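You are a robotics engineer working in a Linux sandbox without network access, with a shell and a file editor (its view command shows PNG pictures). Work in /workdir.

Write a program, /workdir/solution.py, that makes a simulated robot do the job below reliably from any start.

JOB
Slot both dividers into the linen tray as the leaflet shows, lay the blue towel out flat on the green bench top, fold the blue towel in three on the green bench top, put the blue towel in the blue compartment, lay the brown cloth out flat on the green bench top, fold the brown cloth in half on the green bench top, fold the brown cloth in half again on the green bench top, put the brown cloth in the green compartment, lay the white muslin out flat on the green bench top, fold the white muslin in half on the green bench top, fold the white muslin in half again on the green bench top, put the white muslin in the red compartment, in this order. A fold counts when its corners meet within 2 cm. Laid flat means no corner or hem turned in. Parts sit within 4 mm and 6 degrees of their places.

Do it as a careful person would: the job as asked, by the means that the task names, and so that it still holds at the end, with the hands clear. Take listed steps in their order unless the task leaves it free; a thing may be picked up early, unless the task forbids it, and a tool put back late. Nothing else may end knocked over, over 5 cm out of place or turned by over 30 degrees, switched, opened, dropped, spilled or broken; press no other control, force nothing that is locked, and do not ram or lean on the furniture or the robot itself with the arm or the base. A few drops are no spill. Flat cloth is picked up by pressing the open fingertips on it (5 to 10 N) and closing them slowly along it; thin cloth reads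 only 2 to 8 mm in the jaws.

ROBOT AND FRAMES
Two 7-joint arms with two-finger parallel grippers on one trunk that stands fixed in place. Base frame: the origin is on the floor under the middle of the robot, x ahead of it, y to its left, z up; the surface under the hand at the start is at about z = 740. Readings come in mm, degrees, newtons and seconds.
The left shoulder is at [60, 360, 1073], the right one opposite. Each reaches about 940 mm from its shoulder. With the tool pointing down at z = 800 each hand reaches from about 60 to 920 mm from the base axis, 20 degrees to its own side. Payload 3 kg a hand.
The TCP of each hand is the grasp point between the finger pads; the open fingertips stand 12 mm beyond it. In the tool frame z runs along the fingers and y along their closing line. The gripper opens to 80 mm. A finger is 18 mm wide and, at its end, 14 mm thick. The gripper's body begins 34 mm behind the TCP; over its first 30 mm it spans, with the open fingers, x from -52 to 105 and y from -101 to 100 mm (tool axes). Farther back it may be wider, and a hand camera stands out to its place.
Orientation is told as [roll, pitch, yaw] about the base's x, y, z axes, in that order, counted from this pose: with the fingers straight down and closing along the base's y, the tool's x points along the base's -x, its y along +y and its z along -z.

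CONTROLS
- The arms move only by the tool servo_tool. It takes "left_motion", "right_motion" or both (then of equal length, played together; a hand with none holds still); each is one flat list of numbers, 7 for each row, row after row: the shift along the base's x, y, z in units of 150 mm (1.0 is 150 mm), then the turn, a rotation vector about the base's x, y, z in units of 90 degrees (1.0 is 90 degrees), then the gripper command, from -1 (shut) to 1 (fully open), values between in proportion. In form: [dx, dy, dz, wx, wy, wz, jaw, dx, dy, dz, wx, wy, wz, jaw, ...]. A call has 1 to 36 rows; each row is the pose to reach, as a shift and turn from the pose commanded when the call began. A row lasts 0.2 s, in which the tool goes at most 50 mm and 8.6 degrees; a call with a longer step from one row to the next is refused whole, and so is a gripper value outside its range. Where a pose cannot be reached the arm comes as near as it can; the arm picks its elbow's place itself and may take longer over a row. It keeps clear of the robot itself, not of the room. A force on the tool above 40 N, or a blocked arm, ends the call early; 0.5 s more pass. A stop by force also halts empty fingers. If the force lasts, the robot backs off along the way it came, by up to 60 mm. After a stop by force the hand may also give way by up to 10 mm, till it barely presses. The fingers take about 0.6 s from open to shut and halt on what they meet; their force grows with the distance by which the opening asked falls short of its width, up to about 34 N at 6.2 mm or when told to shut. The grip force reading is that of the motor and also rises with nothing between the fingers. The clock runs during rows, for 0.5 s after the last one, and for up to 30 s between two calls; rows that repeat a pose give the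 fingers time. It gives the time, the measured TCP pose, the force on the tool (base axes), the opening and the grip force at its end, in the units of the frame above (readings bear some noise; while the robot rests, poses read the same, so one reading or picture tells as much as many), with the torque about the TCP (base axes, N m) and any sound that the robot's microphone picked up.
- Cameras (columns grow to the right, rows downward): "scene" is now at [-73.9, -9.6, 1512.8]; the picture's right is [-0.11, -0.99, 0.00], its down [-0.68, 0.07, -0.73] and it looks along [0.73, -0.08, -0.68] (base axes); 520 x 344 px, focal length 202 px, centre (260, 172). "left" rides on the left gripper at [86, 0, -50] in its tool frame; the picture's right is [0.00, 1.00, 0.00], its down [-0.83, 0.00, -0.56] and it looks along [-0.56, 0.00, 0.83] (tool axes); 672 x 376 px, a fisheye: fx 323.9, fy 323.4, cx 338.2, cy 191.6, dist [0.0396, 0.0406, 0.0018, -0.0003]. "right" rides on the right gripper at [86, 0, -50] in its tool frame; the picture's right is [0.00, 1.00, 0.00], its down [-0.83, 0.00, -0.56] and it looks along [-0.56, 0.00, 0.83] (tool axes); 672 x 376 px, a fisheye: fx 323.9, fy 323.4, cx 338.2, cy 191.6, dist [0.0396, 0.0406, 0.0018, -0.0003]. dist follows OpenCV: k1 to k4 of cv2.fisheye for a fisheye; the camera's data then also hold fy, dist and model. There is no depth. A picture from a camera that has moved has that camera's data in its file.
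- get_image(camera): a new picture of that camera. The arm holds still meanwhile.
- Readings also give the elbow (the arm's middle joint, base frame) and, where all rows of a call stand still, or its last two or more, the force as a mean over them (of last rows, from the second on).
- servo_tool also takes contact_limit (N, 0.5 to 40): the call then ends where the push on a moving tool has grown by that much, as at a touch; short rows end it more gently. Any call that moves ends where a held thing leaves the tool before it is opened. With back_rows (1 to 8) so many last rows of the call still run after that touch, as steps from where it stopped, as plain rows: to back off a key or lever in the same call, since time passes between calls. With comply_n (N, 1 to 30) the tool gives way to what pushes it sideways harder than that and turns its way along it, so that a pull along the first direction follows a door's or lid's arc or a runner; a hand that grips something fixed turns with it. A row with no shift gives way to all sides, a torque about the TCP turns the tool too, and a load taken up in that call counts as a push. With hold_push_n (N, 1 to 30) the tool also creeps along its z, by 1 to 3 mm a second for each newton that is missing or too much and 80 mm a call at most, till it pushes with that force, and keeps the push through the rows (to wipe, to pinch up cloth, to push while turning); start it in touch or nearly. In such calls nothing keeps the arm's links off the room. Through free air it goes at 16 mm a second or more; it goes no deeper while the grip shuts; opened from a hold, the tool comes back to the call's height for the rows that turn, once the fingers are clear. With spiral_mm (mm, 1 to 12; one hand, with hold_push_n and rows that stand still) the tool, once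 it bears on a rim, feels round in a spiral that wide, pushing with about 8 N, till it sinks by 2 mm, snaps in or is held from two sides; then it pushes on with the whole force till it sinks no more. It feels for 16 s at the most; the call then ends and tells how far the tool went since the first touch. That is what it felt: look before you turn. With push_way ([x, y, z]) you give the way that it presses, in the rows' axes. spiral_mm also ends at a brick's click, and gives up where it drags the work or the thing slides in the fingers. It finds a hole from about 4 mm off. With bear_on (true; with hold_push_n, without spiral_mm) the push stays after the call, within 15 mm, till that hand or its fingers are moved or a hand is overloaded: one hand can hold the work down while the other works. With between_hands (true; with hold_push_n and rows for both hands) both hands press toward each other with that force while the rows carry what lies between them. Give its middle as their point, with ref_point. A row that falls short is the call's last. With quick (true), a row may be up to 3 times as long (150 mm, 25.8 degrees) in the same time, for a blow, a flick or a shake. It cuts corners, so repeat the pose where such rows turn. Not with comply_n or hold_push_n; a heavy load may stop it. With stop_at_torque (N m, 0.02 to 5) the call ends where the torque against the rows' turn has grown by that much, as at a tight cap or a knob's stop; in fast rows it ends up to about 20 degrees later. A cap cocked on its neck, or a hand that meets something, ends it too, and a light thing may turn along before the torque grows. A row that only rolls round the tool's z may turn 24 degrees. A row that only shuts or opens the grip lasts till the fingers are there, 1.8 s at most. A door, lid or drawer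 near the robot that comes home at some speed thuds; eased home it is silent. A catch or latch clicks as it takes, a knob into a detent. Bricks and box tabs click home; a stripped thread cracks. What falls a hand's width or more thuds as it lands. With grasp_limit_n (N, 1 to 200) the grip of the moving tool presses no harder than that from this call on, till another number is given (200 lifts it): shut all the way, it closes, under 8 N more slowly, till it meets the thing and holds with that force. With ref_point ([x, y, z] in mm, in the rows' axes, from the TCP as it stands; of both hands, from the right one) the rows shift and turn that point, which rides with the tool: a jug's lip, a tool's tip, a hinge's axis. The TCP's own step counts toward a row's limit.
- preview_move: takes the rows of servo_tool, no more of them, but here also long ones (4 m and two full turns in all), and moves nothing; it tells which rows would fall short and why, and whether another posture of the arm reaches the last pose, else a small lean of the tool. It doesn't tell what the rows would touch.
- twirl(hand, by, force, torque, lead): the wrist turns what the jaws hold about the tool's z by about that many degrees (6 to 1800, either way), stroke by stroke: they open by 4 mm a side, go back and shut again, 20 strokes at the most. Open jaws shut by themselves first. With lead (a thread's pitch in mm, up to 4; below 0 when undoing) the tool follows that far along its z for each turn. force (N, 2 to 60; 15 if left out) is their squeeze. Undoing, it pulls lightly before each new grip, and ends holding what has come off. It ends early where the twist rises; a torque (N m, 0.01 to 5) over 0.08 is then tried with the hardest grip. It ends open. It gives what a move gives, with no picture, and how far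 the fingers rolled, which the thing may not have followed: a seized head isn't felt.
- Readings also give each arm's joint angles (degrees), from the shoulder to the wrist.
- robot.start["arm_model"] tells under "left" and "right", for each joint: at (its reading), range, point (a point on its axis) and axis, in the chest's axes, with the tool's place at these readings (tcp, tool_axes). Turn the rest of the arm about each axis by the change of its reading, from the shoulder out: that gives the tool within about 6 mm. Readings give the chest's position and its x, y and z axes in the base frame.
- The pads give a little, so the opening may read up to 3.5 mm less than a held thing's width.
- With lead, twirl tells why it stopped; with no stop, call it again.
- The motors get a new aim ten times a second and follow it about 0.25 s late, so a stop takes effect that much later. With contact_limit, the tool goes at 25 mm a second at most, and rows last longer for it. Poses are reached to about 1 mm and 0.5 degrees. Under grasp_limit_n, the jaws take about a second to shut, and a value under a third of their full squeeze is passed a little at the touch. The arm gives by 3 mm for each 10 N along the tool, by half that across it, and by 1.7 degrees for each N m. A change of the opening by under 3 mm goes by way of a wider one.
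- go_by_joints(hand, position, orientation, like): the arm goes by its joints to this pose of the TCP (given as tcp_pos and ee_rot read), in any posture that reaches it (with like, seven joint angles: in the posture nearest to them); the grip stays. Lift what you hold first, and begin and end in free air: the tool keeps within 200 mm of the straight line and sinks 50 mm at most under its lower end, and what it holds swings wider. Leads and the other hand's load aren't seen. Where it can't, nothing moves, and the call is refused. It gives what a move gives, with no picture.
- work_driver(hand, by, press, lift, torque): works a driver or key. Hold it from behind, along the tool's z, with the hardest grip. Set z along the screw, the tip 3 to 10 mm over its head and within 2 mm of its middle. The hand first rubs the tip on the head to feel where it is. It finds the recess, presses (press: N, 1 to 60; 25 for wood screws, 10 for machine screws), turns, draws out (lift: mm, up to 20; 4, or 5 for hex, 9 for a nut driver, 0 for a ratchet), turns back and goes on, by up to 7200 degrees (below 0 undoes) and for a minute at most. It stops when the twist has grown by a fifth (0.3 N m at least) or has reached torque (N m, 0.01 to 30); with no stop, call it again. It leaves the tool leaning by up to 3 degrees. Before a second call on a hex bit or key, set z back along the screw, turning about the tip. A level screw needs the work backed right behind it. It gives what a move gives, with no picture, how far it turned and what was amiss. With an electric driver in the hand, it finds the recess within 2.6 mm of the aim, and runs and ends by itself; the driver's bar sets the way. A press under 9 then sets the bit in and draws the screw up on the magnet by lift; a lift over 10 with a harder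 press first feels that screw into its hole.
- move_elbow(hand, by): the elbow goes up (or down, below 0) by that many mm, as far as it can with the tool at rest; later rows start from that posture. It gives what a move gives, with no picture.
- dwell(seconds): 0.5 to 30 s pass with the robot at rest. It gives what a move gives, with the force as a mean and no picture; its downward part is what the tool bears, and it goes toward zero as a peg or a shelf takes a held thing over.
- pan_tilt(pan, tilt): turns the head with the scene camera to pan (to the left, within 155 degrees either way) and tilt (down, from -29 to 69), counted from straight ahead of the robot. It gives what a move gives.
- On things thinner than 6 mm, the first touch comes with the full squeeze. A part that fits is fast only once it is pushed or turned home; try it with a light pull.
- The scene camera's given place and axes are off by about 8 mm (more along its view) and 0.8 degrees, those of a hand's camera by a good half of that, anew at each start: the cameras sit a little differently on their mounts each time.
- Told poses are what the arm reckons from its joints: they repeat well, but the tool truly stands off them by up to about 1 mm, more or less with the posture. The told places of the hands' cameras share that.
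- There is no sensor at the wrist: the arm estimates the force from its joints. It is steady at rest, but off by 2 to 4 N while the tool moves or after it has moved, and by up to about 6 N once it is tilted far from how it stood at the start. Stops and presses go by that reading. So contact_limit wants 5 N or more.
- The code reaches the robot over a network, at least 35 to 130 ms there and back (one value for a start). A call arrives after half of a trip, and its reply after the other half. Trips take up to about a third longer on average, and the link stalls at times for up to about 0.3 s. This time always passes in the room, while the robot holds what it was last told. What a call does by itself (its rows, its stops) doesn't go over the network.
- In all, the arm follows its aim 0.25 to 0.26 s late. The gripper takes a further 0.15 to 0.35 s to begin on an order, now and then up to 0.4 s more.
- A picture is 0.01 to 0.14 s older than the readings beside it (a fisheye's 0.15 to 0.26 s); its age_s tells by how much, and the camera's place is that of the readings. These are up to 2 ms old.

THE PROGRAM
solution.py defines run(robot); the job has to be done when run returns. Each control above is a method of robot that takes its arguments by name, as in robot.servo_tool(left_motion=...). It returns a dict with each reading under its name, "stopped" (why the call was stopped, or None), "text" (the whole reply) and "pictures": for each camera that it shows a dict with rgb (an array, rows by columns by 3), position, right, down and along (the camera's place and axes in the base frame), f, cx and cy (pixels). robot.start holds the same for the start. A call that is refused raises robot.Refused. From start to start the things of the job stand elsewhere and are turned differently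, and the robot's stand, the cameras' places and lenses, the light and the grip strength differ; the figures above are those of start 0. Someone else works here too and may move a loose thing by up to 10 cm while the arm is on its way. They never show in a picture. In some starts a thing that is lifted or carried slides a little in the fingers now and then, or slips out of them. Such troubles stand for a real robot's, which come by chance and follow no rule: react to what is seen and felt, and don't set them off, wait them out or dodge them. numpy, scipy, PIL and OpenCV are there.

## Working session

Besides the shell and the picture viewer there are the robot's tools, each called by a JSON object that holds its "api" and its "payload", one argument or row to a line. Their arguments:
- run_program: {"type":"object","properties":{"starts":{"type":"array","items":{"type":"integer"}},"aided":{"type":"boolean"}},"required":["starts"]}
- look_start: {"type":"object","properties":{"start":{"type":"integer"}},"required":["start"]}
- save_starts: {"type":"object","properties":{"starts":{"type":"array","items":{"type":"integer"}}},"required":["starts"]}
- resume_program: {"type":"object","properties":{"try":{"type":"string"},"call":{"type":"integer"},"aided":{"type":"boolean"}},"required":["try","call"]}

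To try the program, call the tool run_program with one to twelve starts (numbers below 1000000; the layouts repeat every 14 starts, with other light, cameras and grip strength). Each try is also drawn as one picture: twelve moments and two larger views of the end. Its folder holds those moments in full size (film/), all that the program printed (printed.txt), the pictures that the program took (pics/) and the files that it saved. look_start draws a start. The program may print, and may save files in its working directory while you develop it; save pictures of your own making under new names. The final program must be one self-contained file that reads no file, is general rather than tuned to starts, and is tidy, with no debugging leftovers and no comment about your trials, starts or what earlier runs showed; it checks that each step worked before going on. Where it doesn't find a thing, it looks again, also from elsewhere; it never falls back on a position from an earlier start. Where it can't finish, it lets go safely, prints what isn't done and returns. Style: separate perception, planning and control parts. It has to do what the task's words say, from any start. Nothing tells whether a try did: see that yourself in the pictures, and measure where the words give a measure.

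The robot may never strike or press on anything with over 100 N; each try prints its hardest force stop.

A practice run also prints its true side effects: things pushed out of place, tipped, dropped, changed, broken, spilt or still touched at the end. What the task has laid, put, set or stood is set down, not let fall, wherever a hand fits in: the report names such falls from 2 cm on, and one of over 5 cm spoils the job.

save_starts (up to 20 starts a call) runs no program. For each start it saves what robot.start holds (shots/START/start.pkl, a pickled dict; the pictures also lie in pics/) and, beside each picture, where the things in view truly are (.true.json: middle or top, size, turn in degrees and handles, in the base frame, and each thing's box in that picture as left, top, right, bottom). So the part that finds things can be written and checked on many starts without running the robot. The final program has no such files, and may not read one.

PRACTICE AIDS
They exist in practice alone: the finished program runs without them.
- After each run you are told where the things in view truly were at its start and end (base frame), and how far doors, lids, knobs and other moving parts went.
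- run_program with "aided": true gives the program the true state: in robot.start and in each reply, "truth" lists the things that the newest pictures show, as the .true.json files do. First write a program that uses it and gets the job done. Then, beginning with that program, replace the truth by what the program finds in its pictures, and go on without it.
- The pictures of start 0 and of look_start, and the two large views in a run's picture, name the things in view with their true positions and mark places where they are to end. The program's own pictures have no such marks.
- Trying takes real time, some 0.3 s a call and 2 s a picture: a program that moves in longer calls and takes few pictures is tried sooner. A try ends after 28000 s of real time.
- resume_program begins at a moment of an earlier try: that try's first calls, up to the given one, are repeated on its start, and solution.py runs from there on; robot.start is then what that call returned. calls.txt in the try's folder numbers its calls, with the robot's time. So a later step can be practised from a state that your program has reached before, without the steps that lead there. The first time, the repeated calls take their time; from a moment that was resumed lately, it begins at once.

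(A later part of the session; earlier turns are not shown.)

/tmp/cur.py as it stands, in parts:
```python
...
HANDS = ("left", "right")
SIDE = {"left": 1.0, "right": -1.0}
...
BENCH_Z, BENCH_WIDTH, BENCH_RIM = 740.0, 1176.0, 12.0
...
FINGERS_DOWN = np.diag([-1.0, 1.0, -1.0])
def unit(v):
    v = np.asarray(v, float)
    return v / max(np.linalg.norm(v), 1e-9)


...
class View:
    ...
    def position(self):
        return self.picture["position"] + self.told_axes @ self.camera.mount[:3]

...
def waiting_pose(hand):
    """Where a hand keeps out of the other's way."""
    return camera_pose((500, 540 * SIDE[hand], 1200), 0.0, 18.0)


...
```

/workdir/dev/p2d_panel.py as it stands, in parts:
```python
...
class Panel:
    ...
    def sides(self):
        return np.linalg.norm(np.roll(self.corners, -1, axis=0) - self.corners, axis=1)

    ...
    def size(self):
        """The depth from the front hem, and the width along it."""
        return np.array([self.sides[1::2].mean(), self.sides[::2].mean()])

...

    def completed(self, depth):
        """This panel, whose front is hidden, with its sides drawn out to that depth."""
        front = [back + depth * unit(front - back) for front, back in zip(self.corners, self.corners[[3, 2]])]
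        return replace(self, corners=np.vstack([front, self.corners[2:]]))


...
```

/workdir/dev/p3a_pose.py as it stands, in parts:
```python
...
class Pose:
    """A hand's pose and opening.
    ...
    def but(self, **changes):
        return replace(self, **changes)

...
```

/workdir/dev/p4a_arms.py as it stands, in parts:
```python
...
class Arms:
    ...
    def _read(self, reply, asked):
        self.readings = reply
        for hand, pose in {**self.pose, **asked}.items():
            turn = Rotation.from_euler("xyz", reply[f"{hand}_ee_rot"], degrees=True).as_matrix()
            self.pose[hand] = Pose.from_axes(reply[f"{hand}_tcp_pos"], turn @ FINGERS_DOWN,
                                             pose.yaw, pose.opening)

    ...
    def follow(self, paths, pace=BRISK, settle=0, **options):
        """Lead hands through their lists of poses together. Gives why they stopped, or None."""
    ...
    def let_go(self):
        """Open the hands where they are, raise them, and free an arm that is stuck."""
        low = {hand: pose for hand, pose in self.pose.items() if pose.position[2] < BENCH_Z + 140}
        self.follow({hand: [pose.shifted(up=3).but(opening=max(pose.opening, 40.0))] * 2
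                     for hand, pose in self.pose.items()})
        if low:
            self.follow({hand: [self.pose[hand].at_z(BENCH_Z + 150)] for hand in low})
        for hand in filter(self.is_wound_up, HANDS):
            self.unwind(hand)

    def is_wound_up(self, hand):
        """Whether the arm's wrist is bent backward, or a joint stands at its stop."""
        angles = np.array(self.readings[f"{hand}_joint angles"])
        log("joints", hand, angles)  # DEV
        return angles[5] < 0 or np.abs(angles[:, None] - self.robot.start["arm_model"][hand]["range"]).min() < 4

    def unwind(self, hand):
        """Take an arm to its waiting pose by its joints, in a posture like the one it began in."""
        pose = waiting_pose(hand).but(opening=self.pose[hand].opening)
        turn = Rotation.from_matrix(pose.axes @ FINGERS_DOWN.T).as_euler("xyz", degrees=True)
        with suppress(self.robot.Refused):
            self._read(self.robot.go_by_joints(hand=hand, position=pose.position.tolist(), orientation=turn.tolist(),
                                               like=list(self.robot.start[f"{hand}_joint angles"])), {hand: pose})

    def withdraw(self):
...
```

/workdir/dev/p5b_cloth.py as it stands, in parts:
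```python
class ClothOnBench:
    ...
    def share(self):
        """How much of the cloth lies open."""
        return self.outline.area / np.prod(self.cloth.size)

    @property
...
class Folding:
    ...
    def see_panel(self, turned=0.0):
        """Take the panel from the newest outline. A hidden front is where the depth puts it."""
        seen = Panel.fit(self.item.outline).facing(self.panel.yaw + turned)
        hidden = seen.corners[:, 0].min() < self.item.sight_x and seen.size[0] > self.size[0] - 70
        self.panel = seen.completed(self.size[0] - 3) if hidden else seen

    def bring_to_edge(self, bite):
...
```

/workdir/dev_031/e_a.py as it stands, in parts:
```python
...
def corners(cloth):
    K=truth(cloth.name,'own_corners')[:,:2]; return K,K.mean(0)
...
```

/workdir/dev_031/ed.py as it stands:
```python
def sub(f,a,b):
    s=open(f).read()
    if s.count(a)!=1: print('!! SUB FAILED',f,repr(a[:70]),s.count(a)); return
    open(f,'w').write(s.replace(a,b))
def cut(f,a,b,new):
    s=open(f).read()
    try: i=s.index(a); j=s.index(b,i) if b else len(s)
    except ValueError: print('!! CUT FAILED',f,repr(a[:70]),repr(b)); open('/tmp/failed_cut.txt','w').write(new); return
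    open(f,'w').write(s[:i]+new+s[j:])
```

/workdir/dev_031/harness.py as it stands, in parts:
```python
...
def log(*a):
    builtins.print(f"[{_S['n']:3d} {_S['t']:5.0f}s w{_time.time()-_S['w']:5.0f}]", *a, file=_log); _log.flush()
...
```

```bash
cd /workdir/dev; cat > /tmp/x.py <<'EOF'
from ed import *
sub('p4a_arms.py','''        for hand in filter(self.is_wound_up, HANDS):
            self.unwind(hand)

    def is_wound_up(self, hand):
        """Whether the arm's wrist is bent backward, or a joint stands at its stop."""
        angles = np.array(self.readings[f"{hand}_joint angles"])
        log("joints", hand, angles)  # DEV
        return angles[5] < 0 or np.abs(angles[:, None] - self.robot.start["arm_model"][hand]["range"]).min() < 4

    def unwind(self, hand):
        """Take an arm to its waiting pose by its joints, in a posture like the one it began in."""
        pose = waiting_pose(hand).but(opening=self.pose[hand].opening)
        turn = Rotation.from_matrix(pose.axes @ FINGERS_DOWN.T).as_euler("xyz", degrees=True)
        with suppress(self.robot.Refused):
            self._read(self.robot.go_by_joints(hand=hand, position=pose.position.tolist(), orientation=turn.tolist(),
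                                               like=list(self.robot.start[f"{hand}_joint angles"])), {hand: pose})
''','''        self.unwind()

    def is_wound_up(self, hand):
        """Whether the arm's elbow has rolled over, its wrist is bent backward, or a joint stands at its stop."""
        angles = np.array(self.readings[f"{hand}_joint angles"])
        spare = np.abs(angles[:, None] - self.robot.start["arm_model"][hand]["range"]).min()
        if abs(angles[2]) > 85 or angles[5] < 0 or spare < 4: log("joints", hand, angles)  # DEV
        return abs(angles[2]) > 85 or angles[5] < 0 or spare < 4

    def unwind(self):
        """Bring any arm that is wound up back to a posture like the one it began in. The hands are up and empty."""
        for hand in filter(self.is_wound_up, HANDS):
            if not self.go_by_joints(hand, waiting_pose(hand)):
                near = Pose(np.array([430.0, 400.0 * SIDE[hand], BENCH_Z + 330]), 0.0)
                self.follow({hand: [near.but(opening=self.pose[hand].opening)]})
                with suppress(self.robot.Refused):
                    self._read(self.robot.move_elbow(hand=hand, by=400), {})
                log("elbow", self.readings[f"{hand}_joint angles"], self.readings["text"][:200])  # DEV
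                self.go_by_joints(hand, near) or self.go_by_joints(hand, waiting_pose(hand))

    def go_by_joints(self, hand, pose):
        """Take a hand to a pose in a posture like the arm's first. Gives whether it went."""
        turn = Rotation.from_matrix(pose.axes @ FINGERS_DOWN.T).as_euler("xyz", degrees=True)
        try:
            reply = self.robot.go_by_joints(hand=hand, position=pose.position.tolist(), orientation=turn.tolist(),
                                            like=list(self.robot.start[f"{hand}_joint angles"]))
        except self.robot.Refused as refusal:
            log("go_by_joints refused", str(refusal)[:300])  # DEV
            return False
        self._read(reply, {hand: pose.but(opening=self.pose[hand].opening)})
        log("unwound", self.readings[f"{hand}_joint angles"])  # DEV
        return not self.is_wound_up(hand)
''')
sub('p5b_cloth.py','''                return self.outline
        self.outline = None''','''                self.arms.unwind()
                return self.outline
        self.outline = None''')
sub('p5b_cloth.py','''        self.panel = seen.completed(self.size[0] - 3) if hidden else seen
''','''        depths = self.panel.sides[[3, 1]]
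        self.panel = seen.completed(np.where(depths < self.size[0] - 12, depths, self.size[0] - 3)) if hidden else seen
''')
sub('p2d_panel.py','''    def completed(self, depth):
        """This panel, whose front is hidden, with its sides drawn out to that depth."""
        front = [back + depth * unit(front - back) for front, back in zip(self.corners, self.corners[[3, 2]])]
''','''    def completed(self, depths):
        """This panel, whose front is hidden, with its left and right side drawn out to these depths."""
        front = [back + depth * unit(front - back)
                 for front, back, depth in zip(self.corners, self.corners[[3, 2]], depths)]
''')
EOF
PYTHONPATH=. python3 /tmp/x.py; grep -n "completed" p*.py; cat harness.py; grep -n "class Pose" -A50 p3a_pose.py | head -80
cd ../runs; for r in 039_start1*; do echo $r; grep -E "FOLDED|STOWED" $r/log.txt | cut -c1-330 | sed -E 's/\{.*\}//' ; done | head -150
```

```text
p2d_panel.py:93:    def completed(self, depths):
p5b_cloth.py:360:        self.panel = seen.completed(np.where(depths < self.size[0] - 12, depths, self.size[0] - 3)) if hidden else seen
import builtins, time as _time, traceback
_log = open('log.txt', 'w'); _T = {}; _S = dict(n=0, t=0.0, w=_time.time())
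np.set_printoptions(precision=1, suppress=True, linewidth=220)
def log(*a):
    builtins.print(f"[{_S['n']:3d} {_S['t']:5.0f}s w{_time.time()-_S['w']:5.0f}]", *a, file=_log); _log.flush()
def truth(name, key=None):
    t = _T.get(name)
    if t is None: return None
    if key: return np.array(t[key])
    if 'own_corners' in t: return (np.array(t['own_corners']).astype(int).tolist(), t.get('lies_open'), t.get('top_z'))
    return {k: t[k] for k in ('centre', 'yaw', 'tilt') if k in t}
class Spy:
    def __init__(s, r): s._r = r; s.start = r.start; s.Refused = r.Refused; s._t(r.start)
    def _t(s, r):
        tr = r.get('truth')
        if tr is not None:
            for t in (tr['things'] if isinstance(tr, dict) else tr): _T[t['name']] = t
    def __getattr__(s, name):
        f = getattr(s._r, name)
        def g(**k):
            try: r = f(**k)
            except s.Refused as e:
                log('REFUSED', name, e); raise
            _S['n'] += 1; s._t(r)
            if name == 'get_image':
                if _T: builtins.print(_S['n'], k['camera'], __import__('json').dumps({n: t for n, t in _T.items() if 'own_corners' in t or 'divider' in n}), file=_tl); _tl.flush()
            elif 't' in r:
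                _S['t'] = r['t']
                hs = [h for h in HANDS if h + '_motion' in k]
                builtins.print(f"   . {_S['n']:3d} {r['t']:6.1f}", name if name != 'servo_tool' else len(k[hs[0] + '_motion']) // 7, {a: b for a, b in k.items() if 'motion' not in a} or '',
                    *[f"{h[0]}{np.array(r[h+'_tcp_pos'])}{np.array(r[h+'_ee_rot']).round()} F{np.array(r[h+'_ft_force']).round()} w{r[h+'_grip_width']} g{r[h+'_finger_force']:.0f}" for h in hs], ('STOP ' + r['stopped'][:110]) if r['stopped'] else '', file=_log); _log.flush()
            return r
        return g
_tl = open('truth.txt', 'w')
def run(robot):
    try: main(Spy(robot))
    except Exception:
        log(traceback.format_exc()); builtins.print(traceback.format_exc()[-600:])
    log('END')
8:class Pose:
9-    """A hand's pose and opening.
10-
11-    At yaw 0 the fingers close along y and the camera is on the robot's side of them. `lean` is
12-    the level direction in which the fingers point; its length is their angle from the vertical.
13-    """
14-    position: np.ndarray
15-    yaw: float = 0.0
16-    lean: tuple = (0.0, 0.0)
17-    opening: float = FULLY_OPEN
18-
19-    @classmethod
20-    def from_vector(cls, v):
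21-        return cls(np.array(v[:3]), float(v[3]), np.array(v[4:6]), float(v[6]))
22-
23-    @classmethod
24-    def from_axes(cls, position, axes, near_yaw, opening):
25-        fingers = axes[:, 2]
26-        lean = unit(fingers[:2]) * np.degrees(np.arccos(np.clip(-fingers[2], -1, 1)))
27-        upright = rotation([-lean[1], lean[0], 0.0]) @ axes
28-        yaw = near_yaw + wrap(bearing(-upright[:, 0]) - near_yaw)
29-        return cls(np.array(position, float), yaw, lean, opening)
30-
31-    @property
32-    def vector(self):
33-        return np.concatenate([self.position, [self.yaw], self.lean, [self.opening]])
34-
35-    @property
36-    def axes(self):
37-        return rotation([self.lean[1], -self.lean[0], 0]) @ rotation([0, 0, self.yaw]) @ FINGERS_DOWN
38-
39-    @property
40-    def xy(self):
41-        return np.asarray(self.position[:2], float)
42-
43-    def but(self, **changes):
44-        return replace(self, **changes)
45-
46-    def toward(self, other, share):
47-        return Pose.from_vector(self.vector + share * (other.vector - self.vector))
48-
49-    def at_z(self, z):
50-        return self.but(position=at_height(self.position, z))
51-
52-    def shifted(self, xy=(0.0, 0.0), up=0.0):
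53-        return self.but(position=self.position + np.append(xy, up))
54-
55-
56-def in_reach(hand, pose, margin=0.0):
57-    fingers = pose.axes[:, 2]
58-    to_shoulder = SHOULDER[hand] - pose.position + WRIST_BEHIND_TCP * fingers
039_start112
[169   274s w  554] FOLDED 0.6666666666666666 flaw -3.1 [415. 297.] [302.  276.2 287.3 273. ] [3.7 6.4 3.9 9.5] [285, 290, 131, 144, 318, 319]
[198   322s w  655] FOLDED 1.0 flaw -2.7 [276.7 297. ] [302.1 140.1 298.5 144.1] [5.3 8.3 2.1 5.7] [289, 296, 135, 128, 319, 322]
[231   388s w  804] STOWED ([[618, -603, 761], [907, -601, 759], [908, -722, 755], [615, -731, 752]], 0.33, 763.0) [ 757.8 -670.3] [289, 293, 121, 128, 314, 320]
[437   739s w 1456] FOLDED 1.0 flaw -7.0 [277. 277.] [278.  135.4 273.8 135.3] [5.3 5.5 2.4 4.7] [6, 7, 269, 268, 266, 271]
[480   811s w 1592] FOLDED 1.0 flaw -5.4 [277.  138.5] [139.2 136.9 137.2 140.2] [5.2 2.9 5.6 3.6] [4, 5, 6, 7, 4, 7]
[513   872s w 1732] STOWED ([[776, -551, 751], [781, -549, 752], [781, -526, 747], [782, -554, 750]], 0.25, 767.0) [ 848.6 -487.2] [5, 28, 24, 7, 26, 5]
039_start113
[180   332s w  645] FOLDED 0.6666666666666666 flaw 3.9 [415. 297.] [300.5 284.6 290.8 285.6] [6.4 5.5 5.1 1.4] [292, 291, 161, 157, 332, 333]
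[283   531s w 1052] FOLDED 0.6666666666666666 flaw -3.1 [415. 297.] [302.5 271.  296.2 273.9] [3.5 5.3 3.1 6. ] [292, 295, 138, 145, 325, 327]
[313   581s w 1157] FOLDED 1.0 flaw -4.6 [276.7 297. ] [301.8 137.9 298.3 134.8] [4.5 4.  3.4 1.5] [292, 298, 122, 129, 321, 321]
[346   649s w 1303] STOWED ([[624, -510, 759], [916, -521, 754], [914, -636, 754], [617, -630, 757]], 0.34, 765.0) [ 767.9 -572.9] [292, 297, 115, 120, 316, 318]
[498   937s w 1854] FOLDED 1.0 flaw -9.4 [277. 277.] [275.6 136.1 274.9 133.2] [2.3 4.1 4.4 3.6] [3, 3, 271, 273, 270, 274]
[541  1016s w 2005] FOLDED 1.0 flaw -3.0 [277.  138.5] [138.4 137.4 142.5 137.3] [2.9 2.7 8.3 1.9] [3, 4, 8, 9, 7, 10]
[574  1080s w 2143] STOWED ([[785, -454, 749], [787, -451, 761], [789, -455, 747], [788, -460, 748]], 0.27, 764.0) [ 858.9 -389.8] [13, 5, 15, 7, 5, 16]
[678  1259s w 2395] FOLDED 1.0 flaw -3.0 [277. 277.] [281.5 137.5 281.3 140.2] [3.6 4.8 3.6 5.3] [271, 272, 6, 8, 277, 266]
[721  1336s w 2520] FOLDED 1.0 flaw -2.9 [277.  138.5] [143.1 144.  141.4 141. ] [6.3 5.  6.1 2.6] [5, 14, 6, 7, 9, 8]
[754  1400s w 2648] STOWED ([[608, -447, 747], [608, -452, 751], [607, -457, 750], [606, -444, 751]], 0.26, 764.0) [ 675.9 -390.3] [6, 13, 5, 5, 10, 8]
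039_start114
[279   495s w 1034] FOLDED 0.6666666666666666 flaw -5.0 [415. 297.] [303.3 276.3 291.3 280.2] [6.5 4.4 4.6 2.5] [292, 286, 149, 148, 328, 322]
[309   546s w 1133] FOLDED 1.0 flaw -4.7 [276.7 297. ] [298.1 138.  302.2 145.1] [7.2 5.  4.4 4.1] [294, 292, 121, 127, 319, 318]
[342   613s w 1277] STOWED ([[617, -604, 762], [901, -611, 763], [903, -730, 758], [613, -727, 757]], 0.35, 763.0) [ 759.8 -670. ] [284, 290, 119, 123, 313, 311]
[476   838s w 1700] FOLDED 1.0 flaw -6.4 [277. 277.] [279.9 135.5 276.1 135.2] [4.4 6.4 4.4 5.1] [6, 3, 272, 267, 270, 269]
[519   910s w 1841] FOLDED 1.0 flaw -4.8 [277.  138.5] [139.1 135.6 141.8 140.6] [3.5 2.6 6.4 5.3] [4, 5, 9, 11, 6, 14]
[553   974s w 1987] STOWED ([[778, -550, 747], [782, -553, 748], [780, -549, 748], [780, -543, 750]], 0.24, 770.0) [ 850.2 -486.2] [5, 6, 4, 8, 2, 10]
[684  1182s w 2320] FOLDED 1.0 flaw -5.6 [277. 277.] [280.1 140.9 275.6 134.7] [4.2 7.1 3.1 2.3] [3, 10, 269, 267, 267, 269]
[727  1253s w 2434] FOLDED 1.0 flaw -3.4 [277.  138.5] [139.2 141.4 140.1 141.5] [5.7 2.5 6.9 0.4] [4, 9, 17, 9, 15, 12]
[760  1315s w 2564] STOWED ([[596, -547, 757], [597, -544, 760], [602, -551, 747], [595, -552, 749]], 0.26, 764.0) [ 667.2 -487.1] [4, 7, 16, 9, 12, 14]
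039_start115
[175   298s w  622] FOLDED 0.6666666666666666 flaw -3.7 [415. 297.] [301.7 277.7 292.  273.8] [4.2 2.8 5.  3.1] [291, 291, 138, 145, 324, 324]
[205   348s w  732] FOLDED 1.0 flaw -0.8 [276.7 297. ] [299.6 143.3 298.  131.5] [2.6 6.9 5.  1.6] [293, 294, 125, 128, 318, 322]
[238   416s w  890] STOWED ([[623, -603, 757], [917, -616, 752], [910, -726, 754], [617, -731, 753]], 0.34, 762.0) [ 764.5 -668. ] [294, 293, 110, 128, 312, 321]
[376   650s w 1257] FOLDED 1.0 flaw -7.1 [277. 277.] [277.4 135.4 277.3 140.4] [6.1 2.5 2.6 3.4] [269, 276, 9, 5, 276, 269]
[419   722s w 1388] FOLDED 1.0 flaw -4.3 [277.  138.5] [139.8 139.3 136.9 139.4] [5.5 4.4 3.4 2.9] [1, 13, 8, 8, 9, 9]
[453   785s w 1536] STOWED ([[785, -552, 747], [789, -553, 748], [788, -554, 760], [783, -544, 747]], 0.27, 763.0) [ 855.  -485.4] [4, 17, 12, 8, 13, 11]
[850  1489s w 2970] FOLDED 1.0 flaw -3.1 [277. 277.] [282.1 139.5 275.7 139.3] [4.5 7.3 0.8 4.6] [4, 12, 271, 270, 273, 268]
[893  1560s w 3093] FOLDED 1.0 flaw -2.5 [277.  138.5] [139.7 141.2 145.7 140.5] [3.7 1.9 4.9 3.8] [2, 35, 8, 34, 6, 34]
[926  1628s w 3248] STOWED ([[597, -546, 747], [600, -550, 748], [594, -548, 750], [608, -521, 767]], 0.26, 767.0) [ 671.5 -485.5] [5, 35, 7, 34, 5, 36]
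039_start116
[226   358s w  846] FOLDED 0.6666666666666666 flaw -5.5 [415. 297.] [300.4 273.2 291.8 273.6] [3.1 5.4 2.1 2.9] [291, 290, 141, 134, 321, 322]
[255   406s w  950] FOLDED 1.0 flaw -4.7 [276.7 297. ] [302.  141.3 299.5 141.4] [4.5 5.2 3.6 3.6] [293, 297, 133, 130, 326, 320]
[288   474s w 1092] STOWED ([[615, -605, 758], [907, -608, 754], [908, -732, 756], [613, -735, 750]], 0.35, 764.0) [ 760.7 -669.8] [292, 295, 124, 130, 319, 320]
[463   788s w 1585] FOLDED 1.0 flaw -7.3 [277. 277.] [274.4 125.6 278.1 123.2] [0.6 2.3 3.2 7.5] [7, 2, 270, 271, 273, 268]
[505   856s w 1717] FOLDED 1.0 flaw -1.7 [277.  138.5] [118.8 140.8 142.8 133.2] [5.2 5.5 5.7 6.7] [9, 5, 8, 2, 3, 10]
[963  1568s w 2883] FOLDED 1.0 flaw -8.3 [277. 277.] [278.6 137.9 272.8 137.8] [3.7 3.7 3.  4.3] [271, 266, 5, 13, 272, 266]
[1005  1638s w 2997] FOLDED 1.0 flaw -5.3 [277.  138.5] [141.7 126.9 140.6 130.4] [6.1 3.4 5.6 3.3] [14, 4, 10, 2, 5, 14]
[1038  1701s w 3133] STOWED ([[785, -542, 757], [799, -551, 771], [789, -556, 765], [787, -553, 757]], 0.25, 771.0) [ 850.7 -485.9] [22, 9, 13, 11, 17, 19]
[1146  1883s w 3405] FOLDED 1.0 flaw -4.9 [277. 277.] [282.1 141.3 278.5 141.4] [5.  3.6 2.7 2.6] [274, 275, 4, 8, 276, 273]
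039_start117
[239   408s w  801] FOLDED 0.6666666666666666 flaw 1.0 [415. 297.] [303.7 286.1 286.5 276. ] [3.5 5.4 3.3 4. ] [291, 291, 144, 156, 325, 330]
[269   458s w  909] FOLDED 1.0 flaw -0.8 [276.7 297. ] [305.5 145.4 300.6 142. ] [7.5 6.  3.  3. ] [293, 295, 124, 123, 319, 320]
[302   526s w 1055] STOWED ([[615, -602, 753], [905, -617, 754], [903, -728, 750], [609, -726, 750]], 0.36, 763.0) [ 760.4 -669.3] [290, 294, 111, 124, 314, 315]
[417   718s w 1312] FOLDED 1.0 flaw -6.4 [277. 277.] [280.6 135.3 275.6 135.5] [4.4 3.6 2.4 4.9] [270, 272, 2, 4, 271, 271]
[459   788s w 1443] FOLDED 1.0 flaw -1.4 [277.  138.5] [138.3 133.2 137.1 138.1] [4.4 2.7 3.5 1.5] [3, 3, 2, 5, 3, 5]
[492   852s w 1592] STOWED ([[782, -551, 749], [786, -497, 746], [782, -551, 747], [781, -555, 747]], 0.26, 772.0) [ 851.1 -485.9] [54, 4, 54, 5, 2, 58]
[627  1079s w 1983] FOLDED 1.0 flaw -5.8 [277. 277.] [279.4 139.  277.4 139.3] [3.7 5.1 3.9 4.5] [273, 267, 6, 1, 268, 272]
[669  1153s w 2112] FOLDED 1.0 flaw -4.4 [277.  138.5] [142.3 141.8 140.6 138.4] [4.6 4.2 4.3 3.6] [6, 4, 6, 1, 4, 7]
[702  1214s w 2250] STOWED ([[599, -551, 747], [600, -558, 748], [602, -553, 750], [598, -549, 747]], 0.27, 759.0) [ 668.2 -486.9] [7, 6, 6, 2, 5, 9]
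039_start118
[246   430s w  843] FOLDED 0.6666666666666666 flaw 11.6 [415. 297.] [303.  288.7 292.  274.3] [6.9 6.8 2.9 5.2] [294, 289, 141, 167, 321, 337]
[410   707s w 1345] FOLDED 0.6666666666666666 flaw 2.0 [415. 297.] [300.6 287.4 291.8 272.9] [3.8 6.1 5.9 3.3] [286, 293, 162, 141, 327, 325]
[440   760s w 1454] FOLDED 1.0 flaw -1.9 [276.7 297. ] [298.4 143.7 299.4 142.6] [4.6 5.7 3.3 5.4] [297, 295, 108, 118, 316, 318]
[473   830s w 1607] STOWED ([[905, -774, 750], [624, -762, 764], [617, -659, 759], [909, -672, 766]], 0.36, 769.0) [ 762.  -719.5] [282, 292, 103, 103, 310, 299]
[603  1065s w 2010] FOLDED 1.0 flaw -6.6 [277. 277.] [278.6 136.  274.  140.6] [5.9 4.4 2.6 5.8] [267, 270, 4, 7, 267, 270]
[646  1139s w 2156] FOLDED 1.0 flaw -4.9 [277.  138.5] [137.7 141.5 143.1 141.3] [6.2 4.4 6.7 7.4] [16, 7, 7, 10, 11, 9]
[679  1204s w 2283] STOWED ([[781, -601, 754], [787, -601, 747], [786, -599, 747], [784, -605, 748]], 0.27, 762.0) [ 853.6 -536.9] [9, 6, 2, 8, 9, 5]
[935  1688s w 3205] FOLDED 1.0 flaw -2.0 [277. 277.] [283.4 144.1 276.4 137.6] [5.5 8.7 5.2 4.7] [6, 9, 269, 272, 268, 273]
[977  1762s w 3328] FOLDED 1.0 flaw -4.1 [277.  138.5] [140.2 140.  143.  142.1] [4.8 4.4 2.7 6.7] [5, 6, 12, 8, 9, 8]
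[1010  1825s w 3454] STOWED ([[597, -592, 747], [600, -596, 747], [597, -605, 752], [601, -605, 752]], 0.23, 776.0) [ 670.7 -536.6] [5, 4, 11, 14, 14, 10]
039_start119
[202   357s w  637] FOLDED 0.6666666666666666 flaw 1.5 [415. 297.] [300.  285.5 289.9 277.7] [1.6 3.8 3.  5.3] [290, 294, 149, 165, 333, 330]
[240   420s w  764] FOLDED 1.0 flaw 1.6 [276.7 297. ] [299.3 145.5 298.4 145.2] [7.8 6.  3.8 0.9] [290, 296, 119, 109, 314, 315]
[273   486s w  915] STOWED ([[621, -610, 755], [914, -621, 751], [908, -735, 752], [613, -718, 749]], 0.35, 760.0) [ 764.5 -673.5] [293, 296, 114, 108, 313, 316]
[399   704s w 1233] FOLDED 1.0 flaw -9.7 [277. 277.] [275.3 135.3 275.3 135.3] [4.7 5.2 4.5 1.9] [274, 267, 4, 10, 277, 264]
[441   775s w 1354] FOLDED 1.0 flaw -4.4 [277.  138.5] [142.7 136.3 137.1 141.7] [6.4 4.8 2.8 4.6] [4, 12, 2, 9, 4, 11]
[475   838s w 1490] STOWED ([[782, -556, 747], [788, -560, 753], [787, -559, 753], [784, -549, 747]], 0.27, 758.0) [ 856.1 -490.9] [9, 12, 1, 7, 8, 13]
[603  1057s w 1871] FOLDED 1.0 flaw -6.9 [277. 277.] [279.3 137.3 279.3 138. ] [5.1 5.1 5.3 2.6] [12, 7, 272, 267, 271, 268]
[654  1142s w 2005] FOLDED 1.0 flaw -3.3 [277.  138.5] [143.9 143.4 139.8 143.6] [7.4 5.3 6.9 2.2] [12, 5, 10, 17, 13, 12]
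[687  1205s w 2135] STOWED ([[609, -560, 761], [607, -561, 749], [604, -551, 752], [605, -547, 747]], 0.25, 762.0) [ 673.4 -490.6] [12, 6, 11, 20, 14, 14]
039_start120
[251   459s w  897] FOLDED 0.6666666666666666 flaw -7.1 [415. 297.] [298.2 275.4 291.9 275.4] [4.9 3.7 3.5 1.8] [291, 296, 141, 142, 325, 327]
[280   508s w  994] FOLDED 1.0 flaw -3.7 [276.7 297. ] [299.4 140.1 299.4 143.3] [6.4 4.  3.5 3.9] [296, 295, 129, 129, 323, 322]
[313   579s w 1140] STOWED ([[909, -723, 749], [614, -732, 750], [610, -610, 766], [905, -598, 755]], 0.34, 766.0) [ 760.4 -670.6] [295, 295, 123, 125, 320, 320]
[452   830s w 1546] FOLDED 1.0 flaw -6.7 [277. 277.] [274.9 136.9 270.3 137.5] [7.2 4.6 2.  4.2] [268, 269, 14, 5, 273, 264]
[494   903s w 1685] FOLDED 1.0 flaw -4.3 [277.  138.5] [138.1 136.8 142.4 138. ] [5.9 3.2 5.2 3.1] [4, 16, 13, 6, 17, 6]
[527   967s w 1850] STOWED ([[780, -556, 748], [781, -557, 747], [787, -556, 747], [784, -551, 749]], 0.25, 760.0) [ 852.1 -487.3] [2, 6, 6, 6, 7, 7]
[638  1155s w 2175] FOLDED 1.0 flaw -4.0 [277. 277.] [277.4 143.3 277.3 139. ] [3.3 5.2 6.1 2. ] [272, 269, 8, 7, 275, 266]
[680  1230s w 2304] FOLDED 1.0 flaw -2.9 [277.  138.5] [138.7 146.6 140.3 140.4] [3.7 8.7 7.  3.9] [9, 3, 6, 7, 4, 6]
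[713  1295s w 2419] STOWED ([[600, -557, 747], [593, -548, 748], [594, -550, 747], [600, -552, 749]], 0.27, 761.0) [ 669.1 -487.3] [11, 7, 2, 5, 9, 8]
039_start121
[150   254s w  510] FOLDED 0.6666666666666666 flaw -5.0 [415. 297.] [302.7 273.7 289.4 273.6] [4.  6.4 2.8 3.2] [291, 291, 141, 144, 323, 325]
[179   302s w  613] FOLDED 1.0 flaw -4.6 [276.7 297. ] [299.6 133.2 299.3 141. ] [4.5 5.2 1.6 7.1] [287, 296, 133, 124, 321, 316]
[212   366s w  775] STOWED ([[623, -504, 759], [906, -510, 767], [912, -632, 753], [619, -626, 754]], 0.34, 767.0) [ 766.9 -569.5] [283, 293, 123, 122, 316, 310]
[335   580s w 1116] FOLDED 1.0 flaw -8.5 [277. 277.] [277.5 134.4 276.9 138.4] [6.3 8.  3.1 4.6] [7, 13, 275, 270, 274, 271]
[377   649s w 1227] FOLDED 1.0 flaw -4.3 [277.  138.5] [138.3 137.9 141.8 142.5] [4.9 2.4 6.  7.8] [7, 6, 8, 6, 9, 3]
[409   708s w 1353] STOWED ([[787, -452, 755], [798, -454, 751], [786, -452, 747], [790, -450, 753]], 0.22, 771.0) [ 858.2 -386.6] [12, 7, 13, 4, 8, 9]
[553   963s w 1763] FOLDED 1.0 flaw -3.2 [277. 277.] [282.7 142.7 278.7 138.5] [5.8 2.7 8.2 1.4] [269, 268, 11, 5, 273, 264]
[595  1035s w 1917] FOLDED 1.0 flaw -1.3 [277.  138.5] [139.3 143.1 141.7 145.2] [4.5 4.7 6.6 7.9] [6, 10, 6, 6, 6, 12]
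[628  1096s w 2044] STOWED ([[605, -445, 747], [608, -453, 747], [607, -450, 753], [604, -440, 747]], 0.26, 760.0) [ 675.1 -387.1] [9, 12, 7, 5, 8, 14]
039_start122
[161   280s w  518] FOLDED 0.6666666666666666 flaw -3.2 [415. 297.] [302.5 274.2 291.5 272.6] [2.5 3.  6.3 2.1] [294, 291, 132, 131, 320, 321]
[190   330s w  619] FOLDED 1.0 flaw -3.2 [276.7 297. ] [300.  139.3 302.2 133.5] [3.4 7.6 3.7 2.7] [296, 295, 125, 125, 322, 320]
[223   398s w  774] STOWED ([[910, -731, 751], [614, -723, 753], [617, -602, 758], [909, -607, 759]], 0.34, 762.0) [ 762.4 -668.2] [296, 292, 121, 124, 320, 317]
[363   640s w 1158] FOLDED 1.0 flaw -7.3 [277. 277.] [280.2 136.2 276.  136. ] [7.2 7.6 5.9 3.1] [4, 4, 270, 270, 268, 272]
[406   712s w 1268] FOLDED 1.0 flaw -4.3 [277.  138.5] [141.4 142.1 141.3 138.5] [3.  4.1 5.1 4.7] [5, 5, 6, 2, 3, 5]
[439   775s w 1391] STOWED ([[787, -553, 749], [791, -551, 752], [785, -547, 747], [786, -554, 747]], 0.27, 761.0) [ 854.7 -486.3] [5, 7, 9, 2, 7, 8]
[544   956s w 1660] FOLDED 1.0 flaw -3.1 [277. 277.] [278.8 142.3 281.8 142. ] [5.7 7.1 3.3 4.4] [273, 276, 8, 6, 272, 277]
[587  1029s w 1801] FOLDED 1.0 flaw -1.0 [277.  138.5] [142.1 143.6 146.1 145. ] [4.3 5.1 4.5 5.8] [10, 12, 4, 4, 14, 9]
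[620  1091s w 1946] STOWED ([[603, -544, 747], [603, -555, 748], [600, -557, 747], [601, -546, 748]], 0.26, 764.0) [ 671.9 -485.1] [11, 11, 4, 3, 13, 9]
039_start123
[225   370s w  779] FOLDED 0.6666666666666666 flaw -2.8 [415. 297.] [301.1 279.3 290.  272.7] [ 2.5  2.9  5.  10.7] [295, 273, 150, 124, 320, 310]
[254   419s w  888] FOLDED 1.0 flaw 2.5 [276.7 297. ] [304.  145.6 301.1 130.6] [3.3 7.6 3.8 1.8] [296, 283, 128, 112, 319, 308]
[287   485s w 1047] STOWED ([[906, -745, 749], [610, -735, 751], [631, -612, 766], [900, -641, 760]], 0.35, 766.0) [ 761.9 -677.4] [296, 271, 126, 105, 306, 305]
[438   748s w 1483] FOLDED 1.0 flaw -3.4 [277. 277.] [281.9 141.8 277.2 135.7] [4.3 5.5 4.9 2.1] [268, 273, 14, 3, 276, 265]
[480   818s w 1617] FOLDED 1.0 flaw -4.3 [277.  138.5] [139.3 137.3 139.3 137.3] [3.5 6.3 4.3 4.3] [9, 8, 7, 5, 7, 4]
[513   880s w 1764] STOWED ([[788, -563, 754], [785, -554, 752], [783, -557, 747], [790, -558, 758]], 0.27, 764.0) [ 852.3 -493.8] [10, 13, 6, 7, 10, 9]
[710  1221s w 2392] FOLDED 1.0 flaw -3.4 [277. 277.] [282.  141.3 278.8 141.4] [4.9 5.4 9.3 6.4] [13, 10, 259, 265, 259, 265]
[753  1295s w 2508] FOLDED 1.0 flaw 1.8 [277.  138.5] [145.3 144.7 149.1 143.5] [6.5 3.5 7.6 6.9] [6, 9, 9, 14, 7, 12]
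[786  1362s w 2632] STOWED ([[600, -553, 753], [599, -556, 747], [603, -551, 752], [606, -554, 747]], 0.22, 774.0) [ 669.5 -494.9] [7, 7, 8, 9, 4, 7]
[1035  1784s w 3416] FOLDED 1.0 flaw -4.9 [277. 277.] [279.5 138.  279.1 142.5] [5.6 4.2 6.1 4.7] [261, 271, 9, 8, 268, 264]
[1077  1855s w 3536] FOLDED 1.0 flaw -1.7 [277.  138.5] [145.4 141.8 145.4 142.8] [6.6 4.4 9.7 4.2] [11, 15, 7, 6, 9, 15]
[1110  1919s w 3670] STOWED ([[605, -563, 755], [598, -554, 749], [596, -556, 750], [605, -565, 754]], 0.27, 762.0) [ 670.1 -495. ] [13, 13, 3, 2, 12, 14]
```

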